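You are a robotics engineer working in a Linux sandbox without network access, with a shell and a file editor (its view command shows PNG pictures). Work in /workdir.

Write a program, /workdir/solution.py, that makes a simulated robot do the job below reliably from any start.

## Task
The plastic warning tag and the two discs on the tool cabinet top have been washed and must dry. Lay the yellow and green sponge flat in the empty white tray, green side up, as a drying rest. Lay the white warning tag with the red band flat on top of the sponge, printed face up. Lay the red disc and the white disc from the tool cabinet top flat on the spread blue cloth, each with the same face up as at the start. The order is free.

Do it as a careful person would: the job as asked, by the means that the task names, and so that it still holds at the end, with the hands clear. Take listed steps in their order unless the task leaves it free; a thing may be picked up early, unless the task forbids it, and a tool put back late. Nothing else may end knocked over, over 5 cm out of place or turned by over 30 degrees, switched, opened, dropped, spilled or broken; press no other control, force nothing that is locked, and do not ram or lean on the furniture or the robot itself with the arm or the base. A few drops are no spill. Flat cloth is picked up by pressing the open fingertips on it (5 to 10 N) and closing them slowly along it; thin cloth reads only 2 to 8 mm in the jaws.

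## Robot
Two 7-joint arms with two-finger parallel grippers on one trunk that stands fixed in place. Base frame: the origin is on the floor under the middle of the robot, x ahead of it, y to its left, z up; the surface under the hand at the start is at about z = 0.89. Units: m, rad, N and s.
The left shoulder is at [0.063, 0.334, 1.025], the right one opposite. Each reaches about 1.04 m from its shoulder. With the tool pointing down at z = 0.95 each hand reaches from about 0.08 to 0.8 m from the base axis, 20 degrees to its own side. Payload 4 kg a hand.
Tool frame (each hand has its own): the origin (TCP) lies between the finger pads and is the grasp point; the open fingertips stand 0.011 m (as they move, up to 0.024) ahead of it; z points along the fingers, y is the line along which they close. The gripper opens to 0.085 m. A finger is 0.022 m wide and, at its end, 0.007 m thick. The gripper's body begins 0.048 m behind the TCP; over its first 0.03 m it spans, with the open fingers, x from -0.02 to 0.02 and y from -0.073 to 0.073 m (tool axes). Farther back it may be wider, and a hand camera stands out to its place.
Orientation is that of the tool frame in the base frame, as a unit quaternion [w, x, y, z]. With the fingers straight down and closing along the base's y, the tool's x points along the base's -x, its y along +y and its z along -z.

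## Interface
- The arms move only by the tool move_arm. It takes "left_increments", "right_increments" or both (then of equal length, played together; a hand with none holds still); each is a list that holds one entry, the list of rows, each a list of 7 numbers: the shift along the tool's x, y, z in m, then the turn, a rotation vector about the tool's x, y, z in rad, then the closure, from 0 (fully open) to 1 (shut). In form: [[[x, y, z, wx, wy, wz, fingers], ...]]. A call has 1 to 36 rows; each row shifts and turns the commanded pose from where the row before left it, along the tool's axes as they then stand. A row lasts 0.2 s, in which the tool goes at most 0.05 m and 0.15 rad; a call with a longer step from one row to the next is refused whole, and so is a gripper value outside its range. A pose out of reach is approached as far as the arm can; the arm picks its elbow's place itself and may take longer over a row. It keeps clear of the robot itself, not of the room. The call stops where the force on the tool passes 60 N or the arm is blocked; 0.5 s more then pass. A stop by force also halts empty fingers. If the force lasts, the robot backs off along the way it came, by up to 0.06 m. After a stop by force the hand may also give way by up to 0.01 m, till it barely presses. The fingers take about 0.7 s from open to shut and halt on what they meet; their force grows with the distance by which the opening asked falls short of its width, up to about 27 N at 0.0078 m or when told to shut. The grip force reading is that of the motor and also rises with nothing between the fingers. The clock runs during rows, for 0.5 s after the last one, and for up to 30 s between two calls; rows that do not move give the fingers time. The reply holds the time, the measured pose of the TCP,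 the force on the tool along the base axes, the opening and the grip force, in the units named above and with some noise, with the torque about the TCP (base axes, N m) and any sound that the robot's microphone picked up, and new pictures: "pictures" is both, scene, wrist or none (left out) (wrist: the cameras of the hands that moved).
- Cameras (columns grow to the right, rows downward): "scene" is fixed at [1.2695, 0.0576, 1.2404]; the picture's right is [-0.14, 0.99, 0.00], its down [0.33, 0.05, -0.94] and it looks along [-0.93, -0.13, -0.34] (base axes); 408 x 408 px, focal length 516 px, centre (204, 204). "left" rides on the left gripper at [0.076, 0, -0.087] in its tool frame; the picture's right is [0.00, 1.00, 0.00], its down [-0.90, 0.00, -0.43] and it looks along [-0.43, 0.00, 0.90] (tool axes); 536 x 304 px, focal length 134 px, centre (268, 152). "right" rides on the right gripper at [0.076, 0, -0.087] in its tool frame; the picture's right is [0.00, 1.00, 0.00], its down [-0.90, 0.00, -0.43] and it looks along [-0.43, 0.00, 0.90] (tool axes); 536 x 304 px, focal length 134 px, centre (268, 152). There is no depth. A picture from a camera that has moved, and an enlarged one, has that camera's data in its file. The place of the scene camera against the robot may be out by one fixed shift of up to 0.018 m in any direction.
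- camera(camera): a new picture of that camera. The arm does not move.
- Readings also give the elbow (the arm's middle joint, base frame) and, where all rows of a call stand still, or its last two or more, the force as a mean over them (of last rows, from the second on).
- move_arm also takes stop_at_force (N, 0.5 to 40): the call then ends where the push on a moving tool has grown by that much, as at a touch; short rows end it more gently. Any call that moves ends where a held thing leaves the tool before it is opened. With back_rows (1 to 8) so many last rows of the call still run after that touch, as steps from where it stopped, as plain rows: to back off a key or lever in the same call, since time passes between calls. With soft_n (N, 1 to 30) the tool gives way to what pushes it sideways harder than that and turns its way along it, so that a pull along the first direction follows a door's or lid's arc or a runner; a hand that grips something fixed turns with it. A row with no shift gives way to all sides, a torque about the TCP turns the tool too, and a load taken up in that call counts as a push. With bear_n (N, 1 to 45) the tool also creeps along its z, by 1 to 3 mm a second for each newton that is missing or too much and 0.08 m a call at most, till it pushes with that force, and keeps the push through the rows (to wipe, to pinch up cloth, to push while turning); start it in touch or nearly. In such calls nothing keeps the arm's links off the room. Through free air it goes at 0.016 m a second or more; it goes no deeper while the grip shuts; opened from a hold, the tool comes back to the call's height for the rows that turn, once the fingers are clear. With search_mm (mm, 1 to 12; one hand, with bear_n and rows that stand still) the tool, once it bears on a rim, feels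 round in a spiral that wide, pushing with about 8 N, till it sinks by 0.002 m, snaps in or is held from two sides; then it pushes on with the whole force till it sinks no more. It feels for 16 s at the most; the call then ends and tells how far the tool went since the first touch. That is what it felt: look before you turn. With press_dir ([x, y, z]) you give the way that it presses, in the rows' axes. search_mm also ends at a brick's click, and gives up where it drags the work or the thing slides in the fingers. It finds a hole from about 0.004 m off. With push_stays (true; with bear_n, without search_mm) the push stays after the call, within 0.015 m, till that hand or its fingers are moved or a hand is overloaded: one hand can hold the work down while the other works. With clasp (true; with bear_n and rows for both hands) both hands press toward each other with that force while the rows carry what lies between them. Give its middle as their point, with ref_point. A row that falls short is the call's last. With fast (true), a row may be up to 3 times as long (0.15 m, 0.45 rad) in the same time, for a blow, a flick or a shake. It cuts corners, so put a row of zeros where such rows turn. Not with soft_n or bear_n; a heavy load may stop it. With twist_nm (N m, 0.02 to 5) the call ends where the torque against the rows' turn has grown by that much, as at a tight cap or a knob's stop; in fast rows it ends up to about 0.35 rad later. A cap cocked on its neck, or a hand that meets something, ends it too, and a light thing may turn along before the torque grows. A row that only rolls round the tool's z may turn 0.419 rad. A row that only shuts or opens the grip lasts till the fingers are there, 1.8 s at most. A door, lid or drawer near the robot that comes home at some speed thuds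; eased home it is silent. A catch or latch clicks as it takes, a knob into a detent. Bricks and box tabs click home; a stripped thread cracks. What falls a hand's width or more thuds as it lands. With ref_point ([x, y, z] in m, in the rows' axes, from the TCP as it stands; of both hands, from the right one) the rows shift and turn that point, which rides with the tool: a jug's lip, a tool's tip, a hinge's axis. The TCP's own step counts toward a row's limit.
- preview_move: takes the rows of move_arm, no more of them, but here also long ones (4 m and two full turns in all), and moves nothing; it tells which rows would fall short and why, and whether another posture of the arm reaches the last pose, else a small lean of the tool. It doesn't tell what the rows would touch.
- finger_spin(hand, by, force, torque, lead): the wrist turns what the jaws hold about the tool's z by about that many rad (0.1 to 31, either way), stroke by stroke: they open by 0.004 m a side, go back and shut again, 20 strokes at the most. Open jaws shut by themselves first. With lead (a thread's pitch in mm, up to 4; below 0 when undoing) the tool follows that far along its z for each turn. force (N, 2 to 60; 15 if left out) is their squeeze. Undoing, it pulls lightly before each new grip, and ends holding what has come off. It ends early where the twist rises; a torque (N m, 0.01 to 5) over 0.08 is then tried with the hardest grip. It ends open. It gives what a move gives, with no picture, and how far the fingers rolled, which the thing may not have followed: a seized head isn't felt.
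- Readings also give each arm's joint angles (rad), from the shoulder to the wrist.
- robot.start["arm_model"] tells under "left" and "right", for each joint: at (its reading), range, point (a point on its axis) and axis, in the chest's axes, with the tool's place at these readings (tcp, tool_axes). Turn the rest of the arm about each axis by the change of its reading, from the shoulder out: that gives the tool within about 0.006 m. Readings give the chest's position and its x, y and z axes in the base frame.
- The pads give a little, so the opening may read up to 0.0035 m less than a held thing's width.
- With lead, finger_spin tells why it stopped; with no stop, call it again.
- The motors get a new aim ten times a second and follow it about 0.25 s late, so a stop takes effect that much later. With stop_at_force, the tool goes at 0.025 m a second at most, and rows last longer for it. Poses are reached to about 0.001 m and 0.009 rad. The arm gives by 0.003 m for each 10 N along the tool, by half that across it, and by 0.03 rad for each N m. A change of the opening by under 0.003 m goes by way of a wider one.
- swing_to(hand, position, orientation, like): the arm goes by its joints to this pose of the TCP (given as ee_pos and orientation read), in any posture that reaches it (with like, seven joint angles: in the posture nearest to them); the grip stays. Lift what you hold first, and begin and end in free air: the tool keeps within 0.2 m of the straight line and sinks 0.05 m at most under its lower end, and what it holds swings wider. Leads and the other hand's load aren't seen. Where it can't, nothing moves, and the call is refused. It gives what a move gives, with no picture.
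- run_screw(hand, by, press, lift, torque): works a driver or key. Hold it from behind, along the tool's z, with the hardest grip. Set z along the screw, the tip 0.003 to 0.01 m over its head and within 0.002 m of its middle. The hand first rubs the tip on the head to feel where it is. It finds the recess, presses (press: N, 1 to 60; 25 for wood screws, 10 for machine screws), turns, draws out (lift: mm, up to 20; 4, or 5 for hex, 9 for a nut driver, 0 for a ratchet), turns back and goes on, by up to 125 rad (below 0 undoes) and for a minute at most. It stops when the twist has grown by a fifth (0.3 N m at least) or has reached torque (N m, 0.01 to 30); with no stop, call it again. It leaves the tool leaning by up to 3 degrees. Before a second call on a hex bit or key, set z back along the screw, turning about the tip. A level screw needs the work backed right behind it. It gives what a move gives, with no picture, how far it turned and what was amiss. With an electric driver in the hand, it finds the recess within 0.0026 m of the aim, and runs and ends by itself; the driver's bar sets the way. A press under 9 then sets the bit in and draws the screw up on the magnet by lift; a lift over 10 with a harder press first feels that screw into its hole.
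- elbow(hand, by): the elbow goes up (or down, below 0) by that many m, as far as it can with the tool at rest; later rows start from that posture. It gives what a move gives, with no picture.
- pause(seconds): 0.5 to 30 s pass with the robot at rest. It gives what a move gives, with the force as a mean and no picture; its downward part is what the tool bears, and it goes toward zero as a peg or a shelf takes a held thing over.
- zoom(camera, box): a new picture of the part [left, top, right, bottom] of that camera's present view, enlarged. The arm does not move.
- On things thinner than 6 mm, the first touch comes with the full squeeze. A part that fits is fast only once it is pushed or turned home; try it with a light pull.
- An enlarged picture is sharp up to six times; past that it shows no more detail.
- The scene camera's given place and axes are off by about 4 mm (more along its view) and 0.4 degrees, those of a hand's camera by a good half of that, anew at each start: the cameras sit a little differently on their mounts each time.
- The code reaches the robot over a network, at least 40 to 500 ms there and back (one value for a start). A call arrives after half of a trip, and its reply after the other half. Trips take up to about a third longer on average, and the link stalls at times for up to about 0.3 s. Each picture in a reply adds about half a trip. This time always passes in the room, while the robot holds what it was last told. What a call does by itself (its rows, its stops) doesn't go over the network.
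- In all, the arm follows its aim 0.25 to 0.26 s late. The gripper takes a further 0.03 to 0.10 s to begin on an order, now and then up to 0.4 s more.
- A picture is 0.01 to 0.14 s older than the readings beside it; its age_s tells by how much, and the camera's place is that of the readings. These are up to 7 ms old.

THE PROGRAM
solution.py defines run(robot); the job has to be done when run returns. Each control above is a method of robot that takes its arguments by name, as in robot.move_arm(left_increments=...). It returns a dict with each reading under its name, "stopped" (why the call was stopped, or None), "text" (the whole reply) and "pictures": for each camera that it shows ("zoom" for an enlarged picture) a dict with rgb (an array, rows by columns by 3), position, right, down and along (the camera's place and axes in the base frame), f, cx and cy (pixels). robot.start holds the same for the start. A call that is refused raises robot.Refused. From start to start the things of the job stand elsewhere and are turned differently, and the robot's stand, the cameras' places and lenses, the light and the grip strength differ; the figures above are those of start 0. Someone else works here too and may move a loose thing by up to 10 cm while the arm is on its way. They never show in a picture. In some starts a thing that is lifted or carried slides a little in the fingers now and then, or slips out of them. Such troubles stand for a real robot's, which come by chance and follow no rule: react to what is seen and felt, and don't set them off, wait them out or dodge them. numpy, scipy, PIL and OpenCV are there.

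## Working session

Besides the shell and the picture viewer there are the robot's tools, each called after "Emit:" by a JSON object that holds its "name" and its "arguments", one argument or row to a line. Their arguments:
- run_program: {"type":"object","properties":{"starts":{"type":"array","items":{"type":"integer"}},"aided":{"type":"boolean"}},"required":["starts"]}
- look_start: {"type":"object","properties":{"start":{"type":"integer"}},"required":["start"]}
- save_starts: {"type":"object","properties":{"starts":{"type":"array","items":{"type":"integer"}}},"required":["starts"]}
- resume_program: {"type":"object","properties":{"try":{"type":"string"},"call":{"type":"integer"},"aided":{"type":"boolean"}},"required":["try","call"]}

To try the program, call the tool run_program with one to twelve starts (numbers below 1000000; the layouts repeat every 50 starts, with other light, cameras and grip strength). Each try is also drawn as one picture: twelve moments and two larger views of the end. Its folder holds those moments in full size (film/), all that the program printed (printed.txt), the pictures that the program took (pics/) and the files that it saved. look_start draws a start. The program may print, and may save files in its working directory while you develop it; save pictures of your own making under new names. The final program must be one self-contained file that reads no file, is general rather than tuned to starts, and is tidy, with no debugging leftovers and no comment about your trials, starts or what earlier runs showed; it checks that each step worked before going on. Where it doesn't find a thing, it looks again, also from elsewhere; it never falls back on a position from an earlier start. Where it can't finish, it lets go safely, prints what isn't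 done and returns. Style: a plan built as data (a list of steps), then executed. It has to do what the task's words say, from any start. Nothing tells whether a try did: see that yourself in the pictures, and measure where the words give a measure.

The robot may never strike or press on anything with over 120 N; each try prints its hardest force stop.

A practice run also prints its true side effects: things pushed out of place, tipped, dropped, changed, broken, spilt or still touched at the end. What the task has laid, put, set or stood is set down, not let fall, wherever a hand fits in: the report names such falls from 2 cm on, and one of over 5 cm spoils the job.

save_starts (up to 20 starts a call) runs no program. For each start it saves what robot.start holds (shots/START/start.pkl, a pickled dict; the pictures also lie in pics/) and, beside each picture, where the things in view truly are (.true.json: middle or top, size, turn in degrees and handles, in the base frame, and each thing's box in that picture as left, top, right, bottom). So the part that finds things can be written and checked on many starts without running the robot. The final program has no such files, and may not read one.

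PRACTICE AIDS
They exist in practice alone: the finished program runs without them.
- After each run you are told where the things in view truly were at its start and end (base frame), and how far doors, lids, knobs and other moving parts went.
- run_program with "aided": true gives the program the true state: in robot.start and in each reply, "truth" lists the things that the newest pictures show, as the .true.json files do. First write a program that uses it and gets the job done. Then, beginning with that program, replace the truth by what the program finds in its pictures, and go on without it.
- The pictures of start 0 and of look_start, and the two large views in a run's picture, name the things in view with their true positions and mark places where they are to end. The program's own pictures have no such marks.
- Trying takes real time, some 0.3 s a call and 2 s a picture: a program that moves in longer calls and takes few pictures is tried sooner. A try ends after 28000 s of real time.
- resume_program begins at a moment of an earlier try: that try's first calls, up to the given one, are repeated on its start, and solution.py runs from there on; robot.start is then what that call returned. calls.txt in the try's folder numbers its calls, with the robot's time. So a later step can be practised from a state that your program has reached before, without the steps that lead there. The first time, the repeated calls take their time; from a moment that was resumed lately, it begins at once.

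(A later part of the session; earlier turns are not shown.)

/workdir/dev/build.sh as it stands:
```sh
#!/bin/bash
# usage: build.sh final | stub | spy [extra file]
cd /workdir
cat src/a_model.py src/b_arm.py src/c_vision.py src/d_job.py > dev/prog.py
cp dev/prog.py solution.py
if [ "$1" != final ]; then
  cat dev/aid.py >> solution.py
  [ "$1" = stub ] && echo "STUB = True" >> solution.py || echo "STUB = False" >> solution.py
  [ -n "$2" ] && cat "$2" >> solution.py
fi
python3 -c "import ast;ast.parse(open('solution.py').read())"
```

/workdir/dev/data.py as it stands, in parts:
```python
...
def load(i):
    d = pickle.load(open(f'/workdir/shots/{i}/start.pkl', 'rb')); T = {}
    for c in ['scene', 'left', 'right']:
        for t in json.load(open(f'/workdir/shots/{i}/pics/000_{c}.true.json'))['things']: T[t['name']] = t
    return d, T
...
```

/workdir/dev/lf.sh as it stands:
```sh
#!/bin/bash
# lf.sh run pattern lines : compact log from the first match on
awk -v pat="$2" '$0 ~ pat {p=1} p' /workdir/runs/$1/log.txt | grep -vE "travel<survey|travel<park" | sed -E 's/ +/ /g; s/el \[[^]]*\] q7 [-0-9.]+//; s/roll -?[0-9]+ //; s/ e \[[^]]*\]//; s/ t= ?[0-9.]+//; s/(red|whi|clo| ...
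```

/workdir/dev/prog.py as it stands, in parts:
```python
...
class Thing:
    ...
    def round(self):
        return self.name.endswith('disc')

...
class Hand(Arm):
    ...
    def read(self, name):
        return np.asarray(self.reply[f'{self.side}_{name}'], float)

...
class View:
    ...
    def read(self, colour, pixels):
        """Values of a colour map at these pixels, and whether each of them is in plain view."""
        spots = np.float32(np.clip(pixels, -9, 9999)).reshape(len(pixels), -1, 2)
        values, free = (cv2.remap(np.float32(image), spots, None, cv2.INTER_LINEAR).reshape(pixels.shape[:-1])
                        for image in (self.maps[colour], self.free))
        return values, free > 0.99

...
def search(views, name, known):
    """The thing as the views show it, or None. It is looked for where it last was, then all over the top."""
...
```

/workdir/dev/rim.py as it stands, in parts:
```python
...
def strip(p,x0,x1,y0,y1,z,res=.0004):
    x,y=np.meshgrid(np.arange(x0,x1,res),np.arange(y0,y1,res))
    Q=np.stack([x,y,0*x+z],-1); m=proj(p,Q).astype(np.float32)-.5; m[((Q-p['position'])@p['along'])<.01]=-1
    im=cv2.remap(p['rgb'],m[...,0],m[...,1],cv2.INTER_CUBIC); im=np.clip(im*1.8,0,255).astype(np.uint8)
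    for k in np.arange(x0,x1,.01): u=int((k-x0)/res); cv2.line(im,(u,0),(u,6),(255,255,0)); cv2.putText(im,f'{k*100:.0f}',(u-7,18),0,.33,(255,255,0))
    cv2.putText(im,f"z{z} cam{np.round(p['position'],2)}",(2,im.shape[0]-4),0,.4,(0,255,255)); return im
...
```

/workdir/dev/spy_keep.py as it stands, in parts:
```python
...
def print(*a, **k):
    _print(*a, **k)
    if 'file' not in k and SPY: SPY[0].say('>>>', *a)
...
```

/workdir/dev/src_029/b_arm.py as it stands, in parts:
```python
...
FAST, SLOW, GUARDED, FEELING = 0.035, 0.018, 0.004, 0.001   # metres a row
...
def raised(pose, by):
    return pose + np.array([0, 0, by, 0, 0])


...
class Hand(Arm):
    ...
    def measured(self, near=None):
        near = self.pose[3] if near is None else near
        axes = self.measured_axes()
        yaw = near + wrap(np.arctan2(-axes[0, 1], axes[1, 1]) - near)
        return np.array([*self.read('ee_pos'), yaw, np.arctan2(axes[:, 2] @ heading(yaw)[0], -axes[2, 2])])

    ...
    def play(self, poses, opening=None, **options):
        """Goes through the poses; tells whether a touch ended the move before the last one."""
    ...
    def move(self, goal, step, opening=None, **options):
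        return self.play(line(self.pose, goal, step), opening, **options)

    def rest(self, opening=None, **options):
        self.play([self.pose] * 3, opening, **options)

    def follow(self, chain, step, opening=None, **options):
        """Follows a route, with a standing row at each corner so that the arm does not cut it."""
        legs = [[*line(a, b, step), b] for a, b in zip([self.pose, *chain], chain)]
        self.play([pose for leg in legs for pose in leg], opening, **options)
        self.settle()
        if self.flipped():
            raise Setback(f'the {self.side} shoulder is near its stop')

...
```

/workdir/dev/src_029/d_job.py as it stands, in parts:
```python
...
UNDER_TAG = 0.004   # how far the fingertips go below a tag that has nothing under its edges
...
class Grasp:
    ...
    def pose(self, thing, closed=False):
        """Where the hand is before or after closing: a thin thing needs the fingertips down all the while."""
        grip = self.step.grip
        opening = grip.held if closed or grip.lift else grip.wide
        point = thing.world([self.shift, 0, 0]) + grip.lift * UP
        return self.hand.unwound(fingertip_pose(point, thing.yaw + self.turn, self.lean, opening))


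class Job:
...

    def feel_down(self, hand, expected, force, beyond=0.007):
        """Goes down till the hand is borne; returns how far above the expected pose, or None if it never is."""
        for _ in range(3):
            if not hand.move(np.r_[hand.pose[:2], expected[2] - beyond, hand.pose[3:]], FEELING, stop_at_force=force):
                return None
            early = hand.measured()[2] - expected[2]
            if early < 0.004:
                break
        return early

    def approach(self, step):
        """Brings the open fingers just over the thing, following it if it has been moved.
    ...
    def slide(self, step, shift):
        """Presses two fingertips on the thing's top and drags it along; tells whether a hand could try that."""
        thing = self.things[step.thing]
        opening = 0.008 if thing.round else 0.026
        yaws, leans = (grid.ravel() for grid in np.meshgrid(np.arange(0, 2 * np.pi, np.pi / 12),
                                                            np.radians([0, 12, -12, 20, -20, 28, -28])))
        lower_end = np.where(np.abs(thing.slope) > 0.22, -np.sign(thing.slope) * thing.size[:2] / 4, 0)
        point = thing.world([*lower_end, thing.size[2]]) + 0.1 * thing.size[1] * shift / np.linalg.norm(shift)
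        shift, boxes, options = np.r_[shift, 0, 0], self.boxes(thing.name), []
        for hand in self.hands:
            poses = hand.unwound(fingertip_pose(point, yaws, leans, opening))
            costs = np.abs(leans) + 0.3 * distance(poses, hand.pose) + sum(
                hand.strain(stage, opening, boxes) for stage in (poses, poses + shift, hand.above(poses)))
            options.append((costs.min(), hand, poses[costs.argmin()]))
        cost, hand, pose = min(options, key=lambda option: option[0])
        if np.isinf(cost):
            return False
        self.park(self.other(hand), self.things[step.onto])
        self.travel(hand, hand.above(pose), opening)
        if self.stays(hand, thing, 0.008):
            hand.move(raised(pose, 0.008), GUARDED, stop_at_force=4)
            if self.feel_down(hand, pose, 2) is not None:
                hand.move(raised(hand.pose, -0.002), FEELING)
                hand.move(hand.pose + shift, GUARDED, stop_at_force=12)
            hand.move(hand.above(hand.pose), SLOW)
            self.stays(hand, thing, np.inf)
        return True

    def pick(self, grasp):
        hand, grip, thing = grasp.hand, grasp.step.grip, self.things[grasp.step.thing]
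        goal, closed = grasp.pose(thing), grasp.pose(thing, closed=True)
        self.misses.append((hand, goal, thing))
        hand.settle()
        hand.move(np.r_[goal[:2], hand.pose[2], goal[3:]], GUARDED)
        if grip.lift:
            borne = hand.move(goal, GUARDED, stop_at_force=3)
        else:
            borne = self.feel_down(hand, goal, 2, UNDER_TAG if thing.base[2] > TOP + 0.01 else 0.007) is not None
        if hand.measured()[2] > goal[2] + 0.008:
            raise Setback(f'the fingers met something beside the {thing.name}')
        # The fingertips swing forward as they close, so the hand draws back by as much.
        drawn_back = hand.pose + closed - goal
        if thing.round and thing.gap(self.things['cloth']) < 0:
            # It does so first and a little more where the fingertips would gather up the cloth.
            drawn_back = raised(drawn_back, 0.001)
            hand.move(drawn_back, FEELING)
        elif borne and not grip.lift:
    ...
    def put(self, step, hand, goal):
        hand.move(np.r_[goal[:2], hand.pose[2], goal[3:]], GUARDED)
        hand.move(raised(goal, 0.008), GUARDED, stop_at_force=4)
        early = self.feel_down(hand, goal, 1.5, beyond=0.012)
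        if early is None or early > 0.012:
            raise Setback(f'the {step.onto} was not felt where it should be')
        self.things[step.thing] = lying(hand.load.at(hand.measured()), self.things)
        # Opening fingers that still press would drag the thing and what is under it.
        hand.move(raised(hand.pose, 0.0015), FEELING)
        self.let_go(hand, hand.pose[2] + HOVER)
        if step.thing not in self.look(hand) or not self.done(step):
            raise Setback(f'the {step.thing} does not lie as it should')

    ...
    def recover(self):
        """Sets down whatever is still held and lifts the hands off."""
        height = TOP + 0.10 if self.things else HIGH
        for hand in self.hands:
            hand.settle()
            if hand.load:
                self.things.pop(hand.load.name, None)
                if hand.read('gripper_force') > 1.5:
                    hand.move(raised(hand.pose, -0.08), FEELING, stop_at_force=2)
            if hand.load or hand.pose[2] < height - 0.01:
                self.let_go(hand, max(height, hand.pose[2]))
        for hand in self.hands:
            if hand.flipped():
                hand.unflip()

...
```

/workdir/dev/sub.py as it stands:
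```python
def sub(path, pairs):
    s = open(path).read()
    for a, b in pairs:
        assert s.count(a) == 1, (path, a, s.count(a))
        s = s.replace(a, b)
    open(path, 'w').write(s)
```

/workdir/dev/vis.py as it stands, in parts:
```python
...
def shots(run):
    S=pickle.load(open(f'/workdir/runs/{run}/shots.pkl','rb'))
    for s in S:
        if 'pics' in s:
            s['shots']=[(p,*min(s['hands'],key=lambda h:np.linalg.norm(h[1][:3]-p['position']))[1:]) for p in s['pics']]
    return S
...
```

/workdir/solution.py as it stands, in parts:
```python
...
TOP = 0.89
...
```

Emit:
{"name": "resume_program", "arguments": {
  "try": "029_start2037",
  "call": 126,
  "aided": true
}}

```text
start 2037: the program ran to its end; ended at 314 s after 21 calls; force stops 0; side effects: warning tag is still touched; sponge is still touched; picture: runs/034_start2037/film.png
truly, at the start (base frame, m): sponge middle [0.568, 0.132, 0.906]; white stock tray top [0.455, -0.159, 0.893], turned 91.0 degrees; warning tag middle [0.727, -0.099, 0.891], turned 91.0 degrees; red disc middle [0.601, 0.015, 0.892], turned 37.0 degrees; microfibre cloth middle [0.674, -0.268, 0.893]; white disc middle [0.687, 0.01, 0.892], turned -86.0 degrees; spray bottle trigger middle [0.419, 0.219, 1.07], turned to -0.0 degrees (shut 0.0, open 20.0); spray bottle middle [0.43, 0.19, 1.002], turned -70.0 degrees; stock tray middle [0.455, -0.159, 0.905], turned 91.0 degrees
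truly, at the end (base frame, m): sponge middle [0.46, -0.161, 0.91]; white stock tray top [0.455, -0.157, 0.893], turned 91.0 degrees; warning tag middle [0.457, -0.162, 0.926], turned 90.0 degrees; red disc middle [0.709, -0.256, 0.898], turned 37.0 degrees; microfibre cloth middle [0.677, -0.258, 0.893]; white disc middle [0.714, -0.184, 0.898], turned -86.0 degrees; stock tray middle [0.455, -0.157, 0.905], turned 91.0 degrees; spray bottle trigger middle [0.419, 0.219, 1.07], turned to -0.0 degrees (shut 0.0, open 20.0); spray bottle middle [0.43, 0.19, 1.002], turned -70.0 degrees; top tool cabinet drawer middle [0.703, -0.08, 0.776], slid to 0.0 (shut 0.0, open 0.415)
truly, parts that move: spray bottle trigger turns from 0 (shut) to 20 (open) degrees: -0 at the start, -0 to -0 on the way, -0 at the end; top tool cabinet drawer slides from 0 (shut) to 415 (open) mm: 0 at the start, 0 to 0 on the way, 0 at the end; emergency stop button slides from 0 (shut) to 8 (open) mm: 0 at the start, 0 to 0 on the way, 0 at the end
start [-165.6  954.2] 0.0598 [ 0.2 -0.7 -0.1] [[-158, 905], [-163, 910], [-165, 933]]
low [-162.2  953.7] 0.0598 [ 0.8 -0.7 -0.1] [[-158, 905], [-163, 910], [-161, 932]]
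dn [-162.6  952.2] 0.0598 [ 0.3 -0.2 -0.7] [[-158, 905], [-163, 910], [-161, 931]]
dn [-162.5  951.2] 0.0598 [-0.2  0.2  0.9] [[-158, 905], [-163, 910], [-161, 930]]
dn [-162.4  950.2] 0.0598 [-0.2  0.2 -1. ] [[-158, 905], [-163, 910], [-161, 929]]
dn [-161.6  949. ] 0.0598 [0.1 0.3 0. ] [[-158, 905], [-163, 910], [-161, 928]]
dn [-161.8  948.1] 0.0598 [-0.1 -0.5 -0.3] [[-158, 905], [-163, 910], [-161, 927]]
dn [-161.7  947.7] 0.0598 [0.6 0.6 1.9] [[-158, 905], [-163, 910], [-161, 927]]
dn [-161.6  946.8] 0.0598 [-0.3 -1.   2.8] [[-156, 905], [-161, 910], [-160, 926]]
dn [-161.5  946.6] 0.0598 [ 1.1 -0.1  3.6] [[-156, 905], [-160, 910], [-160, 926]]
dn [-161.6  946.5] 0.0598 [-0.2 -1.6  5.5] [[-156, 905], [-160, 910], [-161, 926]]
```

```bash
cd /workdir; cat > dev/creep.py <<'EOF'
import sys,glob,pickle,re,numpy as np
for pat in sys.argv[1:]:
  for d in sorted(glob.glob(f'/workdir/runs/{pat}_*')):
    try: S=pickle.load(open(d+'/shots.pkl','rb'))
    except Exception: continue
    L=open(d+'/log.txt').read().split('\n')
    idx=[i for i,l in enumerate(L) if 'let_go<put' in l]
    if not idx: continue
    j=idx[-2]; i=j
    while 'look#' not in L[i]: i-=1
    k=j
    while 'look#' not in L[k]: k+=1
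    a,b=(S[int(re.search(r'look#(\d+)',L[x]).group(1))]['truth'] for x in (i,k))
    if b['tag'][0][2]<.92: continue
    c,s=np.cos(b['tray'][1]),np.sin(b['tray'][1]); f=lambda v: int(round((v[0]*c+v[1]*s)*1e3))
    feels=[(re.findall(r'-?\d+\.?\d*',l.split('[')[1])[2], re.findall(r'-?\d+\.?\d*',l.split('F [')[1])[2]) for l in L[i:j] if 'feel_down' in l]
    print(d[-12:].strip('/s'), 'tray',f(b['tray'][0]-a['tray'][0]),'spo',f(b['sponge'][0]-a['sponge'][0]),'off0',f(b['tag'][0]-a['sponge'][0]),' '.join(z[2:]+':'+F for z,F in feels))
EOF
python3 dev/creep.py 015 017 018 | cut -c1-90
```

```text
015_start15 tray -6 spo -4 off0 0 947:1.2
015_start18 tray 0 spo 0 off0 1 948:0.6
015_start19 tray 5 spo 3 off0 -1 947:1.2
015_start20 tray -4 spo -3 off0 -1 947:0.9
015_start21 tray -4 spo -2 off0 -1 948:1.4
015_start22 tray -3 spo -2 off0 1 947:1.7
015_start23 tray -4 spo -3 off0 0 947:0.5
015_start4 tray -7 spo -5 off0 -1 947:0.9
017_start24 tray -3 spo -2 off0 -2 948:1.
017_start25 tray 0 spo 0 off0 0 948:0.9
017_start26 tray 5 spo 3 off0 -2 947:2.1
017_start27 tray 0 spo 0 off0 0 948:1.4
017_start30 tray -2 spo -2 off0 -1 948:1.2
017_start31 tray 5 spo 4 off0 1 947:-0.1
017_start33 tray -2 spo -2 off0 0 948:1.1
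017_start34 tray -1 spo -1 off0 -5 948:1.2
017_start35 tray -4 spo -2 off0 0 947:1.8
017_start36 tray 2 spo 15 off0 14 947:0.6
017_start37 tray 2 spo 1 off0 0 948:1.4
018_start101 tray 0 spo 0 off0 0 948:-0.1
018_start155 tray 0 spo 0 off0 0 948:1.2
018_start206 tray 5 spo 3 off0 -1 948:1.8
018_start258 tray -5 spo -4 off0 -1 947:0.9
018_start310 tray -3 spo -2 off0 0 947:0.
018_start362 tray 6 spo 5 off0 0 947:0.4
018_start414 tray 2 spo 1 off0 0 947:1.2
018_start466 tray 1 spo 1 off0 0 947:1.4
018_start50 tray 0 spo 0 off0 0 948:1.3
018_start517 tray -5 spo -3 off0 1 947:1.8
018_start79 tray -1 spo -1 off0 1 947:1.7
018_start82 tray -5 spo -4 off0 -1 948:1.4
```

```bash
cd /workdir; python3 dev/creep.py 030 025 027 | cut -c1-90; dev/lf.sh 030_start2037 "fingers closed without" 60 | grep -E "look|pick|put|slide" | cut -c1-130 | tail -32
```

```text
30_start2037 tray -3 spo -3 off0 0 947:0.7
025_start131 tray 0 spo 0 off0 3 943:1.5
025_start132 tray 0 spo 0 off0 1 948:0.4
025_start182 tray 0 spo 0 off0 1 948:1.4
025_start232 tray -6 spo -4 off0 1 948:0.7
027_start309 tray 0 spo 1 off0 2 94:1.6
027_start336 tray 0 spo -2 off0 1 942:1.3
027_start432 tray 0 spo 1 off0 1 939:0.7
113 look#21 x2 1.9s spo[3 1 -1]-0 tag[2 -1 0]1 tra[1 1 0]-0 
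115 travel<slide r n=10 [0.723 -0.097 0.977 4.188 -0.207] F [0. 0.8 0.2] w 0.0263 g 0.1  
116 look#22 x1 0.4s tag[-2 2 0]-0
117 slide<approach r n=13 [0.723 -0.094 0.925 4.188 -0.207] F [0.7 -0.2 0. ] w 0.0263 g 0.0  
118 feel_down<slide r n=15 [0.722 -0.094 0.917 4.188 -0.207] F [-0.6 0.3 0.7] w 0.0263 g 0.0  STOP
119 slide<approach r n= 2 [0.722 -0.094 0.917 4.186 -0.207] F [-0.9 0. 2.9] w 0.0263 g 0.3  
120 slide<approach r n=10 [0.688 -0.074 0.917 4.186 -0.209] F [1. 0. 3.1] w 0.0263 g 0.1  
121 slide<approach r n= 4 [0.687 -0.074 0.976 4.186 -0.211] F [0.5 -0.4 0.4] w 0.0263 g 0.0  
122 look#23 x1 1.0s tag[-2 1 0]-0
124 look#24 x1 0.3s tag[0 1 0]-0 
126 look#25 x1 0.3s tag[0 1 0]-0 
127 pick r n= 1 [0.7 -0.077 0.919 3.134 -0.297] F [0.4 -1. 0.4] w 0.0778 g 0.1  
128 feel_down<pick r n=19 [0.701 -0.078 0.906 3.133 -0.297] F [-1.1 0.6 1.3] w 0.0778 g 1.0  STOP
129 pick r n= 2 [0.702 -0.078 0.906 3.133 -0.299] F [-0.7 0.5 1.2] w 0.0778 g 0.7  
130 pick<<module> r n= 3 [0.7 -0.078 0.912 3.137 -0.301] F [0.5 0.3 4.3] w 0.0597 g 21.4  
131 pick r n= 3 [0.7 -0.078 0.912 3.138 -0.299] F [1.2 -0.8 3.9] w 0.059 g 20.5  
132 pick r n= 4 [0.7 -0.077 0.925 3.136 -0.299] F [0.4 0.2 0.9] w 0.059 g 21.0  
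134 look#26 x1 0.1s tag[-5 7 0]-0
135 look#27 x1 0.3s tag[0 1 0]-0 
138 look#28 x1 0.2s tag[0 1 0]-0 tra[1 1 0]-0
140 put r n= 1 [0.46 -0.165 0.958 3.127 -0.297] F [-0.5 -0.1 -0.6] w 0.059 g 21.2  
141 put r n= 1 [0.459 -0.165 0.955 3.127 -0.299] F [-0.4 -0.3 -0.5] w 0.059 g 20.6  
142 feel_down<put r n=20 [0.459 -0.166 0.947 3.127 -0.299] F [-0.6 0.3 0.7] w 0.059 g 21.3  STOP
143 put r n= 2 [0.459 -0.166 0.948 3.127 -0.299] F [0.2 0.5 0.1] w 0.059 g 21.2  
144 let_go<put r n= 3 [0.46 -0.165 0.948 3.127 -0.299] F [0.1 0. 0. ] w 0.0778 g 0.1  
145 let_go<put r n= 4 [0.46 -0.166 1.007 3.127 -0.299] F [-0.6 -0.1 -0.6] w 0.0778 g 0.0  
146 look#29 x1 0.3s tag[0 1 -1]1 tra[1 1 0]-0
150 look#30 x2 2.4s spo[4 1 -1]-0 tag[0 1 -1]1 tra[1 1 0]-0 
```

```bash
cd /workdir; python3 - <<'EOF'
import glob,re,collections
tot=collections.Counter()
for f in sorted(glob.glob('runs/0[12][0-9]_*/log.txt')+glob.glob('runs/030*/log.txt')):
    if int(f[5:8])<14: continue
    seq=[]
    for l in open(f).read().split('\n')+['']:
        if 'feel_down<put' in l:
            seq.append((float(re.findall(r'-?\d+\.?\d*',l.split('[')[1])[2]), 'stopped' in l))
        elif seq:
            tot[len(seq)]+=1
            if len(seq)>1 or not seq[-1][1]: print(f[5:-8], seq)
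            seq=[]
print(tot)
EOF
```

```text
014_start2 [(0.917, True), (0.917, True), (0.917, True)]
019_start132 [(0.918, True), (0.918, True), (0.918, True)]
019_start132 [(0.921, False)]
023_start182 [(0.917, True), (0.917, True)]
023_start182 [(0.917, True), (0.917, True)]
023_start232 [(0.917, False)]
025_start232 [(0.91, True), (0.91, True), (0.91, True)]
026_start327 [(0.918, True), (0.918, True), (0.918, True)]
Counter({1: 257, 3: 4, 2: 2})
```

```bash
cd /workdir; python3 - <<'EOF'
import glob,re,collections
tot=collections.Counter()
for f in sorted(glob.glob('runs/0[12][0-9]_*/log.txt')+glob.glob('runs/030*/log.txt')):
    if int(f[5:8])<14: continue
    seq=[]
    for l in open(f).read().split('\n')+['']:
        if 'feel_down<pick' in l:
            seq.append((float(re.findall(r'-?\d+\.?\d*',l.split('[')[1])[2]), 'stopped' in l))
        elif seq:
            tot[len(seq)]+=1
            if len(seq)>1 and seq[0][0]-seq[-1][0]>.0011: print(f[5:-8], seq)
            seq=[]
print(tot)
EOF
```

```text
Counter({1: 355, 3: 1})
```

```bash
cd /workdir; cat > /tmp/e6.py <<'EOF'
exec(open('dev/sub.py').read())
sub('src/d_job.py', [
("""    def feel_down(self, hand, expected, force, beyond=0.007):
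        \"\"\"Goes down till the hand is borne; returns how far above the expected pose, or None if it never is.\"\"\"
        for _ in range(3):
            if not hand.move(np.r_[hand.pose[:2], expected[2] - beyond, hand.pose[3:]], FEELING, stop_at_force=force):
                return None
            early = hand.measured()[2] - expected[2]
            if early < 0.004:
                break
        return early

""", ""),
("            if self.feel_down(hand, pose, 2) is not None:\n", "            if hand.feel_down(pose[2] - 0.007, 2):\n"),
("""            borne = self.feel_down(hand, goal, 2, UNDER_TAG if thing.base[2] > TOP + 0.01 else 0.007) is not None
""", """            borne = hand.feel_down(goal[2] - (UNDER_TAG if thing.base[2] > TOP + 0.01 else 0.007), 2)
"""),
("""        early = self.feel_down(hand, goal, 1.5, beyond=0.012)
        if early is None or early > 0.012:
""", """        if not hand.feel_down(goal[2] - 0.012, 1.5) or hand.measured()[2] > goal[2] + 0.012:
"""),
("""                    hand.move(raised(hand.pose, -0.08), FEELING, stop_at_force=2)
""", """                    hand.feel_down(hand.pose[2] - 0.08, 2)
"""),
])
sub('src/b_arm.py', [
("""    def rest(self, opening=None, **options):
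""", """    def feel_down(self, lowest, force):
        \"\"\"Goes straight down, to that height at most; tells whether the hand came to be borne.\"\"\"
        return self.move(raised(self.pose, lowest - self.pose[2]), FEELING, stop_at_force=force)

    def rest(self, opening=None, **options):
"""),
])
EOF
python3 /tmp/e6.py; dev/build.sh final; grep -n "feel_down" solution.py; python3 - <<'EOF'
import ast,re,collections
src=open('solution.py').read(); t=ast.parse(src)
names=collections.Counter(re.findall(r'[A-Za-z_]\w*',src))
for n in ast.walk(t):
    if isinstance(n,(ast.FunctionDef,ast.ClassDef)) and names[n.name]<2: print('unused',n.name)
    if isinstance(n,ast.Name) and isinstance(n.ctx,ast.Store) and names[n.id]<2: print('unused',n.id)
    if isinstance(n,ast.FunctionDef):
        used={x.id for x in ast.walk(n) if isinstance(x,ast.Name) and isinstance(x.ctx,ast.Load)}
        for a in n.args.args:
            if a.arg not in used and a.arg!='self': print('unused arg',n.name,a.arg)
        for x in ast.walk(n):
            if isinstance(x,ast.Name) and isinstance(x.ctx,ast.Store) and x.id not in used and x.id!='_': print('unused local',n.name,x.id)
EOF
grep -n "\.rest(\|\.follow(" solution.py
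```

```text
443:    def feel_down(self, lowest, force):
1177:            if hand.feel_down(pose[2] - 0.007, 2):
1193:            borne = hand.feel_down(goal[2] - (UNDER_TAG if thing.base[2] > TOP + 0.01 else 0.007), 2)
1236:        if not hand.feel_down(goal[2] - 0.012, 1.5) or hand.measured()[2] > goal[2] + 0.012:
1258:                    hand.feel_down(hand.pose[2] - 0.08, 2)
unused local find_bottle score
unused local find_bottle score
unused run
unused local matches score
unused local matches score
1115:                return hand.follow(chain, SLOW if load else FAST, opening)
1206:        hand.rest()
1228:            hand.rest()
1247:        hand.rest(min(hand.opening + 0.024, FULL_OPENING))
```

```bash
cd /workdir; cat > /tmp/e7.py <<'EOF'
exec(open('dev/sub.py').read())
sub('src/b_arm.py', [
("""    def rest(self, opening=None, **options):
        self.play([self.pose] * 3, opening, **options)
""", """    def rest(self, opening=None):
        self.play([self.pose] * 3, opening)
"""),
("def follow(self, chain, step, opening=None, **options):", "def follow(self, chain, step, opening):"),
("for pose in leg], opening, **options)", "for pose in leg], opening)"),
])
EOF
python3 /tmp/e7.py; dev/build.sh final; awk 'length>120' solution.py
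```

```text
(no output)
```

Emit:
{"name": "run_program", "arguments": {
  "starts": [3037,3087,3137,3000,3003,3009,3014,3030,3031,3034,3036,3039]
}}

```text
start 3037: the program ran to its end; ended at 337 s after 150 calls; force stops 0; side effects: none; picture: runs/035_start3037/film.png
truly, at the start (base frame, m): sponge middle [0.568, 0.132, 0.906]; white stock tray top [0.455, -0.159, 0.893], turned 91.0 degrees; warning tag middle [0.727, -0.099, 0.891], turned 91.0 degrees; red disc middle [0.601, 0.015, 0.892], turned 37.0 degrees; microfibre cloth middle [0.674, -0.268, 0.893]; white disc middle [0.687, 0.01, 0.892], turned -86.0 degrees; stock tray middle [0.455, -0.159, 0.905], turned 91.0 degrees; spray bottle trigger middle [0.419, 0.219, 1.07], turned to -0.0 degrees (shut 0.0, open 20.0); spray bottle middle [0.43, 0.19, 1.002], turned -70.0 degrees
truly, at the end (base frame, m): sponge middle [0.455, -0.158, 0.91]; white stock tray top [0.455, -0.157, 0.893], turned 91.0 degrees; warning tag middle [0.456, -0.16, 0.927], turned 90.0 degrees; red disc middle [0.713, -0.259, 0.898], turned 39.0 degrees; microfibre cloth middle [0.676, -0.26, 0.893]; white disc middle [0.713, -0.19, 0.898], turned -87.0 degrees; spray bottle trigger middle [0.419, 0.219, 1.07], turned to -0.0 degrees (shut 0.0, open 20.0); spray bottle middle [0.43, 0.19, 1.002], turned -70.0 degrees; stock tray middle [0.455, -0.157, 0.905], turned 91.0 degrees
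truly, parts that move: spray bottle trigger turns from 0 (shut) to 20 (open) degrees: -0 at the start, -0 to -0 on the way, -0 at the end; top tool cabinet drawer slides from 0 (shut) to 415 (open) mm: 0 at the start, 0 to 0 on the way, 0 at the end
setback: the right hand stopped in row 10 (right hand): the held thing left the tool; the commanded pose is now the measured one
setback: the fingers closed without the tag
done: the red disc flat on the cloth
done: the white disc flat on the cloth
done: the sponge flat in the tray, green side up
done: the tag flat on the sponge, printed face up

start 3087: the program ran to its end; ended at 383 s after 174 calls; force stops 0; side effects: none; picture: runs/035_start3087/film.png
truly, at the start (base frame, m): sponge middle [0.568, 0.132, 0.906]; white stock tray top [0.455, -0.159, 0.893], turned 91.0 degrees; warning tag middle [0.727, -0.099, 0.891], turned 91.0 degrees; red disc middle [0.601, 0.015, 0.892], turned 37.0 degrees; microfibre cloth middle [0.674, -0.268, 0.893]; white disc middle [0.687, 0.01, 0.892], turned -86.0 degrees; spray bottle trigger middle [0.419, 0.219, 1.07], turned to -0.0 degrees (shut 0.0, open 20.0); spray bottle middle [0.43, 0.19, 1.002], turned -70.0 degrees; stock tray middle [0.455, -0.159, 0.905], turned 91.0 degrees
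truly, at the end (base frame, m): sponge middle [0.46, -0.156, 0.91]; white stock tray top [0.455, -0.159, 0.893], turned 91.0 degrees; warning tag middle [0.459, -0.157, 0.927], turned 91.0 degrees; red disc middle [0.71, -0.262, 0.898], turned 36.0 degrees; microfibre cloth middle [0.674, -0.255, 0.893]; white disc middle [0.706, -0.187, 0.898], turned -127.0 degrees; spray bottle trigger middle [0.419, 0.219, 1.07], turned to -0.0 degrees (shut 0.0, open 20.0); spray bottle middle [0.43, 0.19, 1.002], turned -70.0 degrees; stock tray middle [0.455, -0.159, 0.905], turned 91.0 degrees
truly, parts that move: spray bottle trigger turns from 0 (shut) to 20 (open) degrees: -0 at the start, -0 to -0 on the way, -0 at the end; top tool cabinet drawer slides from 0 (shut) to 415 (open) mm: 0 at the start, 0 to 0 on the way, 0 at the end; second tool cabinet drawer slides from 0 (shut) to 415 (open) mm: 0 at the start, 0 to 0 on the way, 0 at the end; third tool cabinet drawer slides from 0 (shut) to 415 (open) mm: 0 at the start, 0 to 0 on the way, 0 at the end
setback: the right hand stopped in row 13 (right hand): the held thing left the tool; the commanded pose is now the measured one
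setback: the fingers closed without the tag
setback: the tag is not where it was
setback: the right hand stopped in row 3 (right hand): the held thing left the tool; the commanded pose is now the measured one
done: the red disc flat on the cloth
done: the white disc flat on the cloth
done: the sponge flat in the tray, green side up
done: the tag flat on the sponge, printed face up

start 3137: the program ran to its end; ended at 246 s after 130 calls; force stops 0; side effects: none; picture: runs/035_start3137/film.png
truly, at the start (base frame, m): sponge middle [0.568, 0.132, 0.906]; white stock tray top [0.455, -0.159, 0.893], turned 91.0 degrees; warning tag middle [0.727, -0.099, 0.891], turned 91.0 degrees; red disc middle [0.601, 0.015, 0.892], turned 37.0 degrees; microfibre cloth middle [0.673, -0.268, 0.893]; white disc middle [0.687, 0.01, 0.892], turned -86.0 degrees; spray bottle trigger middle [0.42, 0.219, 1.07], turned to -0.0 degrees (shut 0.0, open 20.0); spray bottle middle [0.43, 0.19, 1.002], turned -70.0 degrees; stock tray middle [0.455, -0.159, 0.905], turned 91.0 degrees
truly, at the end (base frame, m): sponge middle [0.454, -0.159, 0.91]; white stock tray top [0.455, -0.159, 0.893], turned 90.0 degrees; warning tag middle [0.455, -0.158, 0.927], turned 91.0 degrees; red disc middle [0.708, -0.267, 0.898], turned 37.0 degrees; microfibre cloth middle [0.676, -0.26, 0.893]; white disc middle [0.711, -0.184, 0.898], turned -86.0 degrees; spray bottle trigger middle [0.42, 0.219, 1.07], turned to -0.0 degrees (shut 0.0, open 20.0); spray bottle middle [0.43, 0.19, 1.002], turned -70.0 degrees; stock tray middle [0.455, -0.159, 0.905], turned 90.0 degrees
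truly, parts that move: spray bottle trigger turns from 0 (shut) to 20 (open) degrees: -0 at the start, -0 to -0 on the way, -0 at the end; top tool cabinet drawer slides from 0 (shut) to 415 (open) mm: 0 at the start, 0 to 0 on the way, 0 at the end
setback: the fingers closed without the tag
done: the red disc flat on the cloth
done: the white disc flat on the cloth
done: the sponge flat in the tray, green side up
done: the tag flat on the sponge, printed face up

start 3000: the program ran to its end; ended at 216 s after 113 calls; force stops 0; side effects: none; picture: runs/035_start3000/film.png
truly, at the start (base frame, m): sponge middle [0.592, -0.001, 0.906]; white stock tray top [0.46, -0.03, 0.893], turned 90.0 degrees; warning tag middle [0.784, 0.096, 0.891], turned 5.0 degrees; red disc middle [0.615, 0.082, 0.892], turned -161.0 degrees; microfibre cloth middle [0.673, -0.218, 0.893]; white disc middle [0.684, 0.06, 0.892], turned 55.0 degrees; spray bottle trigger middle [0.42, 0.269, 1.07], turned to -0.0 degrees (shut 0.0, open 20.0); spray bottle middle [0.43, 0.24, 1.002], turned -70.0 degrees; stock tray middle [0.46, -0.03, 0.905], turned 90.0 degrees
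truly, at the end (base frame, m): sponge middle [0.458, -0.028, 0.91]; white stock tray top [0.46, -0.029, 0.893], turned 90.0 degrees; warning tag middle [0.458, -0.028, 0.927], turned 90.0 degrees; red disc middle [0.706, -0.221, 0.898], turned -163.0 degrees; microfibre cloth middle [0.674, -0.219, 0.893]; white disc middle [0.709, -0.151, 0.898], turned 52.0 degrees; spray bottle trigger middle [0.42, 0.269, 1.07], turned to -0.0 degrees (shut 0.0, open 20.0); spray bottle middle [0.43, 0.24, 1.002], turned -70.0 degrees; stock tray middle [0.46, -0.029, 0.905], turned 90.0 degrees
truly, parts that move: spray bottle trigger turns from 0 (shut) to 20 (open) degrees: -0 at the start, -0 to -0 on the way, -0 at the end; top tool cabinet drawer slides from 0 (shut) to 415 (open) mm: 0 at the start, 0 to 0 on the way, 0 at the end; parts scale tare button slides from 0 (shut) to 2 (open) mm: -0 at the start, -0 to -0 on the way, -0 at the end
done: the red disc flat on the cloth
done: the white disc flat on the cloth
done: the sponge flat in the tray, green side up
done: the tag flat on the sponge, printed face up

start 3003: the program ran to its end; ended at 207 s after 105 calls; force stops 0; side effects: none; picture: runs/035_start3003/film.png
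truly, at the start (base frame, m): sponge middle [0.571, 0.084, 0.906]; white stock tray top [0.41, -0.03, 0.893], turned 90.0 degrees; warning tag middle [0.654, 0.209, 0.891], turned -13.0 degrees; red disc middle [0.582, -0.039, 0.892], turned 113.0 degrees; microfibre cloth middle [0.623, -0.218, 0.893]; white disc middle [0.712, 0.006, 0.892], turned 161.0 degrees; spray bottle trigger middle [0.37, 0.269, 1.07], turned to -0.0 degrees (shut 0.0, open 20.0); spray bottle middle [0.38, 0.24, 1.002], turned -70.0 degrees; stock tray middle [0.41, -0.03, 0.905], turned 90.0 degrees
truly, at the end (base frame, m): sponge middle [0.409, -0.031, 0.91]; white stock tray top [0.41, -0.029, 0.893], turned 90.0 degrees; warning tag middle [0.41, -0.032, 0.927], turned -90.0 degrees; red disc middle [0.66, -0.219, 0.898], turned 110.0 degrees; microfibre cloth middle [0.623, -0.218, 0.893]; white disc middle [0.66, -0.15, 0.898], turned 158.0 degrees; spray bottle middle [0.38, 0.24, 1.002], turned -70.0 degrees; stock tray middle [0.41, -0.029, 0.905], turned 90.0 degrees
truly, parts that move: spray bottle trigger turns from 0 (shut) to 20 (open) degrees: -0 at the start, -0 to -0 on the way, -0 at the end; top tool cabinet drawer slides from 0 (shut) to 415 (open) mm: 0 at the start, 0 to 0 on the way, 0 at the end; emergency stop button slides from 0 (shut) to 8 (open) mm: 0 at the start, 0 to 0 on the way, 0 at the end; main switch turns from 0 (shut) to 90 (open) degrees: 90 at the start, 90 to 90 on the way, 90 at the end
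done: the red disc flat on the cloth
done: the white disc flat on the cloth
done: the sponge flat in the tray, green side up
done: the tag flat on the sponge, printed face up

start 3009: the program ran to its end; ended at 192 s after 107 calls; force stops 0; side effects: none; picture: runs/035_start3009/film.png
truly, at the start (base frame, m): sponge middle [0.579, 0.27, 0.906]; white stock tray top [0.41, -0.03, 0.893], turned 90.0 degrees; warning tag middle [0.64, 0.171, 0.891], turned 114.0 degrees; red disc middle [0.61, -0.048, 0.892], turned 18.0 degrees; microfibre cloth middle [0.623, -0.218, 0.893]; white disc middle [0.725, -0.032, 0.892], turned -10.0 degrees; stock tray middle [0.41, -0.03, 0.905], turned 90.0 degrees; spray bottle trigger middle [0.37, 0.269, 1.07], turned to -0.0 degrees (shut 0.0, open 20.0); spray bottle middle [0.38, 0.24, 1.002], turned -70.0 degrees; top tool cabinet drawer middle [0.653, -0.03, 0.776], slid to 0.0 (shut 0.0, open 0.415)
truly, at the end (base frame, m): sponge middle [0.409, -0.044, 0.91]; white stock tray top [0.41, -0.03, 0.893], turned 90.0 degrees; warning tag middle [0.408, -0.043, 0.927], turned 90.0 degrees; red disc middle [0.66, -0.216, 0.898], turned 16.0 degrees; microfibre cloth middle [0.624, -0.218, 0.893]; white disc middle [0.662, -0.15, 0.898], turned 18.0 degrees; spray bottle trigger middle [0.37, 0.269, 1.07], turned to -0.0 degrees (shut 0.0, open 20.0); spray bottle middle [0.38, 0.24, 1.002], turned -70.0 degrees; stock tray middle [0.41, -0.03, 0.905], turned 90.0 degrees
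truly, parts that move: spray bottle trigger turns from 0 (shut) to 20 (open) degrees: -0 at the start, -0 to -0 on the way, -0 at the end; top tool cabinet drawer slides from 0 (shut) to 415 (open) mm: 0 at the start, 0 to 0 on the way, 0 at the end; second tool cabinet drawer slides from 0 (shut) to 415 (open) mm: 0 at the start, 0 to 0 on the way, 0 at the end; emergency stop button slides from 0 (shut) to 8 (open) mm: 0 at the start, 0 to 0 on the way, 0 at the end; main switch turns from 0 (shut) to 90 (open) degrees: 90 at the start, 90 to 90 on the way, 90 at the end
done: the red disc flat on the cloth
done: the white disc flat on the cloth
done: the sponge flat in the tray, green side up
done: the tag flat on the sponge, printed face up

start 3014: the program ran to its end; ended at 179 s after 102 calls; force stops 0; side effects: none; picture: runs/035_start3014/film.png
truly, at the start (base frame, m): sponge middle [0.76, 0.061, 0.906]; white stock tray top [0.46, -0.03, 0.893], turned 90.0 degrees; warning tag middle [0.734, 0.197, 0.891], turned -165.0 degrees; red disc middle [0.626, 0.017, 0.892], turned -95.0 degrees; microfibre cloth middle [0.674, -0.218, 0.893]; white disc middle [0.699, -0.027, 0.892], turned -59.0 degrees; spray bottle trigger middle [0.419, 0.269, 1.07], turned to -0.0 degrees (shut 0.0, open 20.0); spray bottle middle [0.43, 0.24, 1.002], turned -70.0 degrees; stock tray middle [0.46, -0.03, 0.905], turned 90.0 degrees
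truly, at the end (base frame, m): sponge middle [0.46, -0.021, 0.91]; white stock tray top [0.46, -0.03, 0.893], turned 90.0 degrees; warning tag middle [0.462, -0.02, 0.927], turned -91.0 degrees; red disc middle [0.706, -0.219, 0.898], turned -127.0 degrees; microfibre cloth middle [0.673, -0.218, 0.893]; white disc middle [0.713, -0.142, 0.898], turned -59.0 degrees; spray bottle trigger middle [0.419, 0.269, 1.07], turned to -0.0 degrees (shut 0.0, open 20.0); spray bottle middle [0.43, 0.24, 1.002], turned -70.0 degrees; stock tray middle [0.46, -0.03, 0.905], turned 90.0 degrees
truly, parts that move: spray bottle trigger turns from 0 (shut) to 20 (open) degrees: -0 at the start, -0 to -0 on the way, -0 at the end; top tool cabinet drawer slides from 0 (shut) to 415 (open) mm: 0 at the start, 0 to 0 on the way, 0 at the end
setback: the left hand stopped in row 4 (left hand): the held thing left the tool; the commanded pose is now the measured one
done: the red disc flat on the cloth
done: the white disc flat on the cloth
done: the sponge flat in the tray, green side up
done: the tag flat on the sponge, printed face up

start 3030: the program ran to its end; ended at 207 s after 115 calls; force stops 0; side effects: none; picture: runs/035_start3030/film.png
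truly, at the start (base frame, m): sponge middle [0.613, 0.262, 0.906]; white stock tray top [0.41, -0.03, 0.893], turned 90.0 degrees; warning tag middle [0.707, 0.138, 0.891], turned 130.0 degrees; red disc middle [0.556, -0.029, 0.892], turned -108.0 degrees; microfibre cloth middle [0.623, -0.218, 0.893]; white disc middle [0.687, 0.04, 0.892], turned -106.0 degrees; spray bottle trigger middle [0.37, 0.269, 1.07], turned to -0.0 degrees (shut 0.0, open 20.0); spray bottle middle [0.38, 0.24, 1.002], turned -70.0 degrees; stock tray middle [0.41, -0.03, 0.905], turned 90.0 degrees
truly, at the end (base frame, m): sponge middle [0.408, -0.032, 0.91]; white stock tray top [0.409, -0.035, 0.893], turned 90.0 degrees; warning tag middle [0.407, -0.029, 0.927], turned 90.0 degrees; red disc middle [0.658, -0.219, 0.898], turned -111.0 degrees; microfibre cloth middle [0.624, -0.218, 0.893]; white disc middle [0.662, -0.151, 0.898], turned -110.0 degrees; spray bottle middle [0.38, 0.24, 1.002], turned -70.0 degrees; stock tray middle [0.409, -0.035, 0.905], turned 90.0 degrees
truly, parts that move: spray bottle trigger turns from 0 (shut) to 20 (open) degrees: -0 at the start, -0 to -0 on the way, -0 at the end; top tool cabinet drawer slides from 0 (shut) to 415 (open) mm: 0 at the start, 0 to 0 on the way, 0 at the end; second tool cabinet drawer slides from 0 (shut) to 415 (open) mm: 0 at the start, 0 to 0 on the way, 0 at the end; emergency stop button slides from 0 (shut) to 8 (open) mm: 0 at the start, 0 to 0 on the way, 0 at the end; main switch turns from 0 (shut) to 90 (open) degrees: 90 at the start, 90 to 90 on the way, 90 at the end
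setback: the white disc is not where it was
done: the red disc flat on the cloth
done: the white disc flat on the cloth
done: the sponge flat in the tray, green side up
done: the tag flat on the sponge, printed face up

start 3031: the program ran to its end; ended at 194 s after 105 calls; force stops 0; side effects: none; picture: runs/035_start3031/film.png
truly, at the start (base frame, m): sponge middle [0.711, 0.174, 0.906]; white stock tray top [0.41, -0.08, 0.893], turned 90.0 degrees; warning tag middle [0.538, 0.131, 0.891], turned -175.0 degrees; red disc middle [0.539, 0.026, 0.892], turned 54.0 degrees; microfibre cloth middle [0.623, -0.268, 0.893]; white disc middle [0.735, -0.042, 0.892], turned 4.0 degrees; spray bottle trigger middle [0.37, 0.219, 1.07], turned to -0.0 degrees (shut 0.0, open 20.0); spray bottle middle [0.38, 0.19, 1.002], turned -70.0 degrees; stock tray middle [0.41, -0.08, 0.905], turned 90.0 degrees
truly, at the end (base frame, m): sponge middle [0.407, -0.073, 0.91]; white stock tray top [0.41, -0.077, 0.893], turned 90.0 degrees; warning tag middle [0.413, -0.075, 0.927], turned -91.0 degrees; red disc middle [0.654, -0.275, 0.898], turned 54.0 degrees; microfibre cloth middle [0.623, -0.269, 0.893]; white disc middle [0.663, -0.204, 0.898], turned 3.0 degrees; spray bottle trigger middle [0.37, 0.219, 1.07], turned to -0.0 degrees (shut 0.0, open 20.0); spray bottle middle [0.38, 0.19, 1.002], turned -70.0 degrees; stock tray middle [0.41, -0.077, 0.905], turned 90.0 degrees; top tool cabinet drawer middle [0.653, -0.08, 0.776], slid to 0.0 (shut 0.0, open 0.415)
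truly, parts that move: spray bottle trigger turns from 0 (shut) to 20 (open) degrees: -0 at the start, -0 to -0 on the way, -0 at the end; top tool cabinet drawer slides from 0 (shut) to 415 (open) mm: 0 at the start, 0 to 0 on the way, 0 at the end
done: the red disc flat on the cloth
done: the white disc flat on the cloth
done: the sponge flat in the tray, green side up
done: the tag flat on the sponge, printed face up

start 3034: the program ran to its end; ended at 196 s after 105 calls; force stops 0; side effects: none; picture: runs/035_start3034/film.png
truly, at the start (base frame, m): sponge middle [0.547, 0.231, 0.906]; white stock tray top [0.41, -0.03, 0.893], turned 90.0 degrees; warning tag middle [0.566, 0.095, 0.891], turned -33.0 degrees; red disc middle [0.539, -0.03, 0.892], turned -150.0 degrees; microfibre cloth middle [0.623, -0.218, 0.893]; white disc middle [0.654, 0.084, 0.892], turned 123.0 degrees; spray bottle trigger middle [0.37, 0.269, 1.07], turned to -0.0 degrees (shut 0.0, open 20.0); spray bottle middle [0.38, 0.24, 1.002], turned -70.0 degrees; stock tray middle [0.41, -0.03, 0.905], turned 90.0 degrees; top tool cabinet drawer middle [0.653, -0.03, 0.776], slid to 0.0 (shut 0.0, open 0.415)
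truly, at the end (base frame, m): sponge middle [0.411, -0.029, 0.91]; white stock tray top [0.41, -0.03, 0.893], turned 90.0 degrees; warning tag middle [0.409, -0.027, 0.927], turned -90.0 degrees; red disc middle [0.661, -0.223, 0.898], turned -153.0 degrees; microfibre cloth middle [0.624, -0.219, 0.893]; white disc middle [0.662, -0.154, 0.898], turned 123.0 degrees; spray bottle trigger middle [0.37, 0.269, 1.07], turned to -0.0 degrees (shut 0.0, open 20.0); spray bottle middle [0.38, 0.24, 1.002], turned -70.0 degrees; stock tray middle [0.41, -0.03, 0.905], turned 90.0 degrees
truly, parts that move: spray bottle trigger turns from 0 (shut) to 20 (open) degrees: -0 at the start, -0 to -0 on the way, -0 at the end; top tool cabinet drawer slides from 0 (shut) to 415 (open) mm: 0 at the start, 0 to 0 on the way, 0 at the end; main switch turns from 0 (shut) to 90 (open) degrees: 90 at the start, 90 to 90 on the way, 90 at the end
done: the red disc flat on the cloth
done: the white disc flat on the cloth
done: the sponge flat in the tray, green side up
done: the tag flat on the sponge, printed face up

start 3036: the program ran to its end; ended at 192 s after 111 calls; force stops 0; side effects: none; picture: runs/035_start3036/film.png
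truly, at the start (base frame, m): sponge middle [0.504, 0.196, 0.906]; white stock tray top [0.41, -0.08, 0.893], turned 90.0 degrees; warning tag middle [0.669, 0.147, 0.891], turned -50.0 degrees; red disc middle [0.548, 0.007, 0.892], turned -58.0 degrees; microfibre cloth middle [0.623, -0.268, 0.893]; white disc middle [0.719, -0.069, 0.892], turned 54.0 degrees; spray bottle middle [0.38, 0.19, 1.002], turned -70.0 degrees; stock tray middle [0.41, -0.08, 0.905], turned 90.0 degrees; top tool cabinet drawer middle [0.653, -0.08, 0.776], slid to 0.0 (shut 0.0, open 0.415)
truly, at the end (base frame, m): sponge middle [0.413, -0.078, 0.91]; white stock tray top [0.409, -0.079, 0.893], turned 90.0 degrees; warning tag middle [0.414, -0.08, 0.927], turned -90.0 degrees; red disc middle [0.668, -0.272, 0.898], turned -59.0 degrees; microfibre cloth middle [0.623, -0.269, 0.893]; white disc middle [0.66, -0.19, 0.898], turned 54.0 degrees; spray bottle trigger middle [0.37, 0.219, 1.07], turned to -0.0 degrees (shut 0.0, open 20.0); spray bottle middle [0.38, 0.19, 1.002], turned -70.0 degrees; stock tray middle [0.409, -0.079, 0.905], turned 90.0 degrees; top tool cabinet drawer middle [0.653, -0.08, 0.776], slid to 0.0 (shut 0.0, open 0.415)
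truly, parts that move: top tool cabinet drawer slides from 0 (shut) to 415 (open) mm: 0 at the start, 0 to 0 on the way, 0 at the end; spray bottle trigger turns from 0 (shut) to 20 (open) degrees: -0 at the start, -0 to -0 on the way, -0 at the end; second tool cabinet drawer slides from 0 (shut) to 415 (open) mm: 0 at the start, 0 to 0 on the way, 0 at the end; third tool cabinet drawer slides from 0 (shut) to 415 (open) mm: 0 at the start, 0 to 0 on the way, 0 at the end; main switch turns from 0 (shut) to 90 (open) degrees: 90 at the start, 90 to 90 on the way, 90 at the end
done: the red disc flat on the cloth
done: the white disc flat on the cloth
done: the sponge flat in the tray, green side up
done: the tag flat on the sponge, printed face up

start 3039: the program ran to its end; ended at 199 s after 109 calls; force stops 0; side effects: none; picture: runs/035_start3039/film.png
truly, at the start (base frame, m): sponge middle [0.498, 0.277, 0.906]; white stock tray top [0.41, 0.02, 0.893], turned 90.0 degrees; warning tag middle [0.7, 0.213, 0.891], turned -152.0 degrees; red disc middle [0.53, 0.028, 0.892], turned 102.0 degrees; microfibre cloth middle [0.624, -0.168, 0.893]; white disc middle [0.606, 0.126, 0.892], turned 31.0 degrees; spray bottle trigger middle [0.369, 0.319, 1.07], turned to -0.0 degrees (shut 0.0, open 20.0); spray bottle middle [0.38, 0.29, 1.002], turned -70.0 degrees; stock tray middle [0.41, 0.02, 0.905], turned 90.0 degrees; top tool cabinet drawer middle [0.653, 0.02, 0.776], slid to 0.0 (shut 0.0, open 0.415)
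truly, at the end (base frame, m): sponge middle [0.419, 0.012, 0.912]; white stock tray top [0.411, 0.019, 0.893], turned 90.0 degrees; warning tag middle [0.413, 0.029, 0.928], turned -91.0 degrees; red disc middle [0.657, -0.17, 0.898], turned 100.0 degrees; microfibre cloth middle [0.624, -0.168, 0.893]; white disc middle [0.662, -0.097, 0.898], turned 29.0 degrees; spray bottle trigger middle [0.369, 0.319, 1.07], turned to -0.0 degrees (shut 0.0, open 20.0); spray bottle middle [0.38, 0.29, 1.002], turned -70.0 degrees; stock tray middle [0.411, 0.019, 0.905], turned 90.0 degrees
truly, parts that move: spray bottle trigger turns from 0 (shut) to 20 (open) degrees: -0 at the start, -0 to -0 on the way, -0 at the end; top tool cabinet drawer slides from 0 (shut) to 415 (open) mm: 0 at the start, 0 to 0 on the way, 0 at the end; emergency stop button slides from 0 (shut) to 8 (open) mm: 0 at the start, 0 to 0 on the way, 0 at the end; main switch turns from 0 (shut) to 90 (open) degrees: 90 at the start, 90 to 90 on the way, 90 at the end; lamp switch turns from 0 (shut) to 90 (open) degrees: 0 at the start, 0 to 0 on the way, 0 at the end
done: the red disc flat on the cloth
done: the white disc flat on the cloth
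done: the sponge flat in the tray, green side up
done: the tag flat on the sponge, printed face up
```

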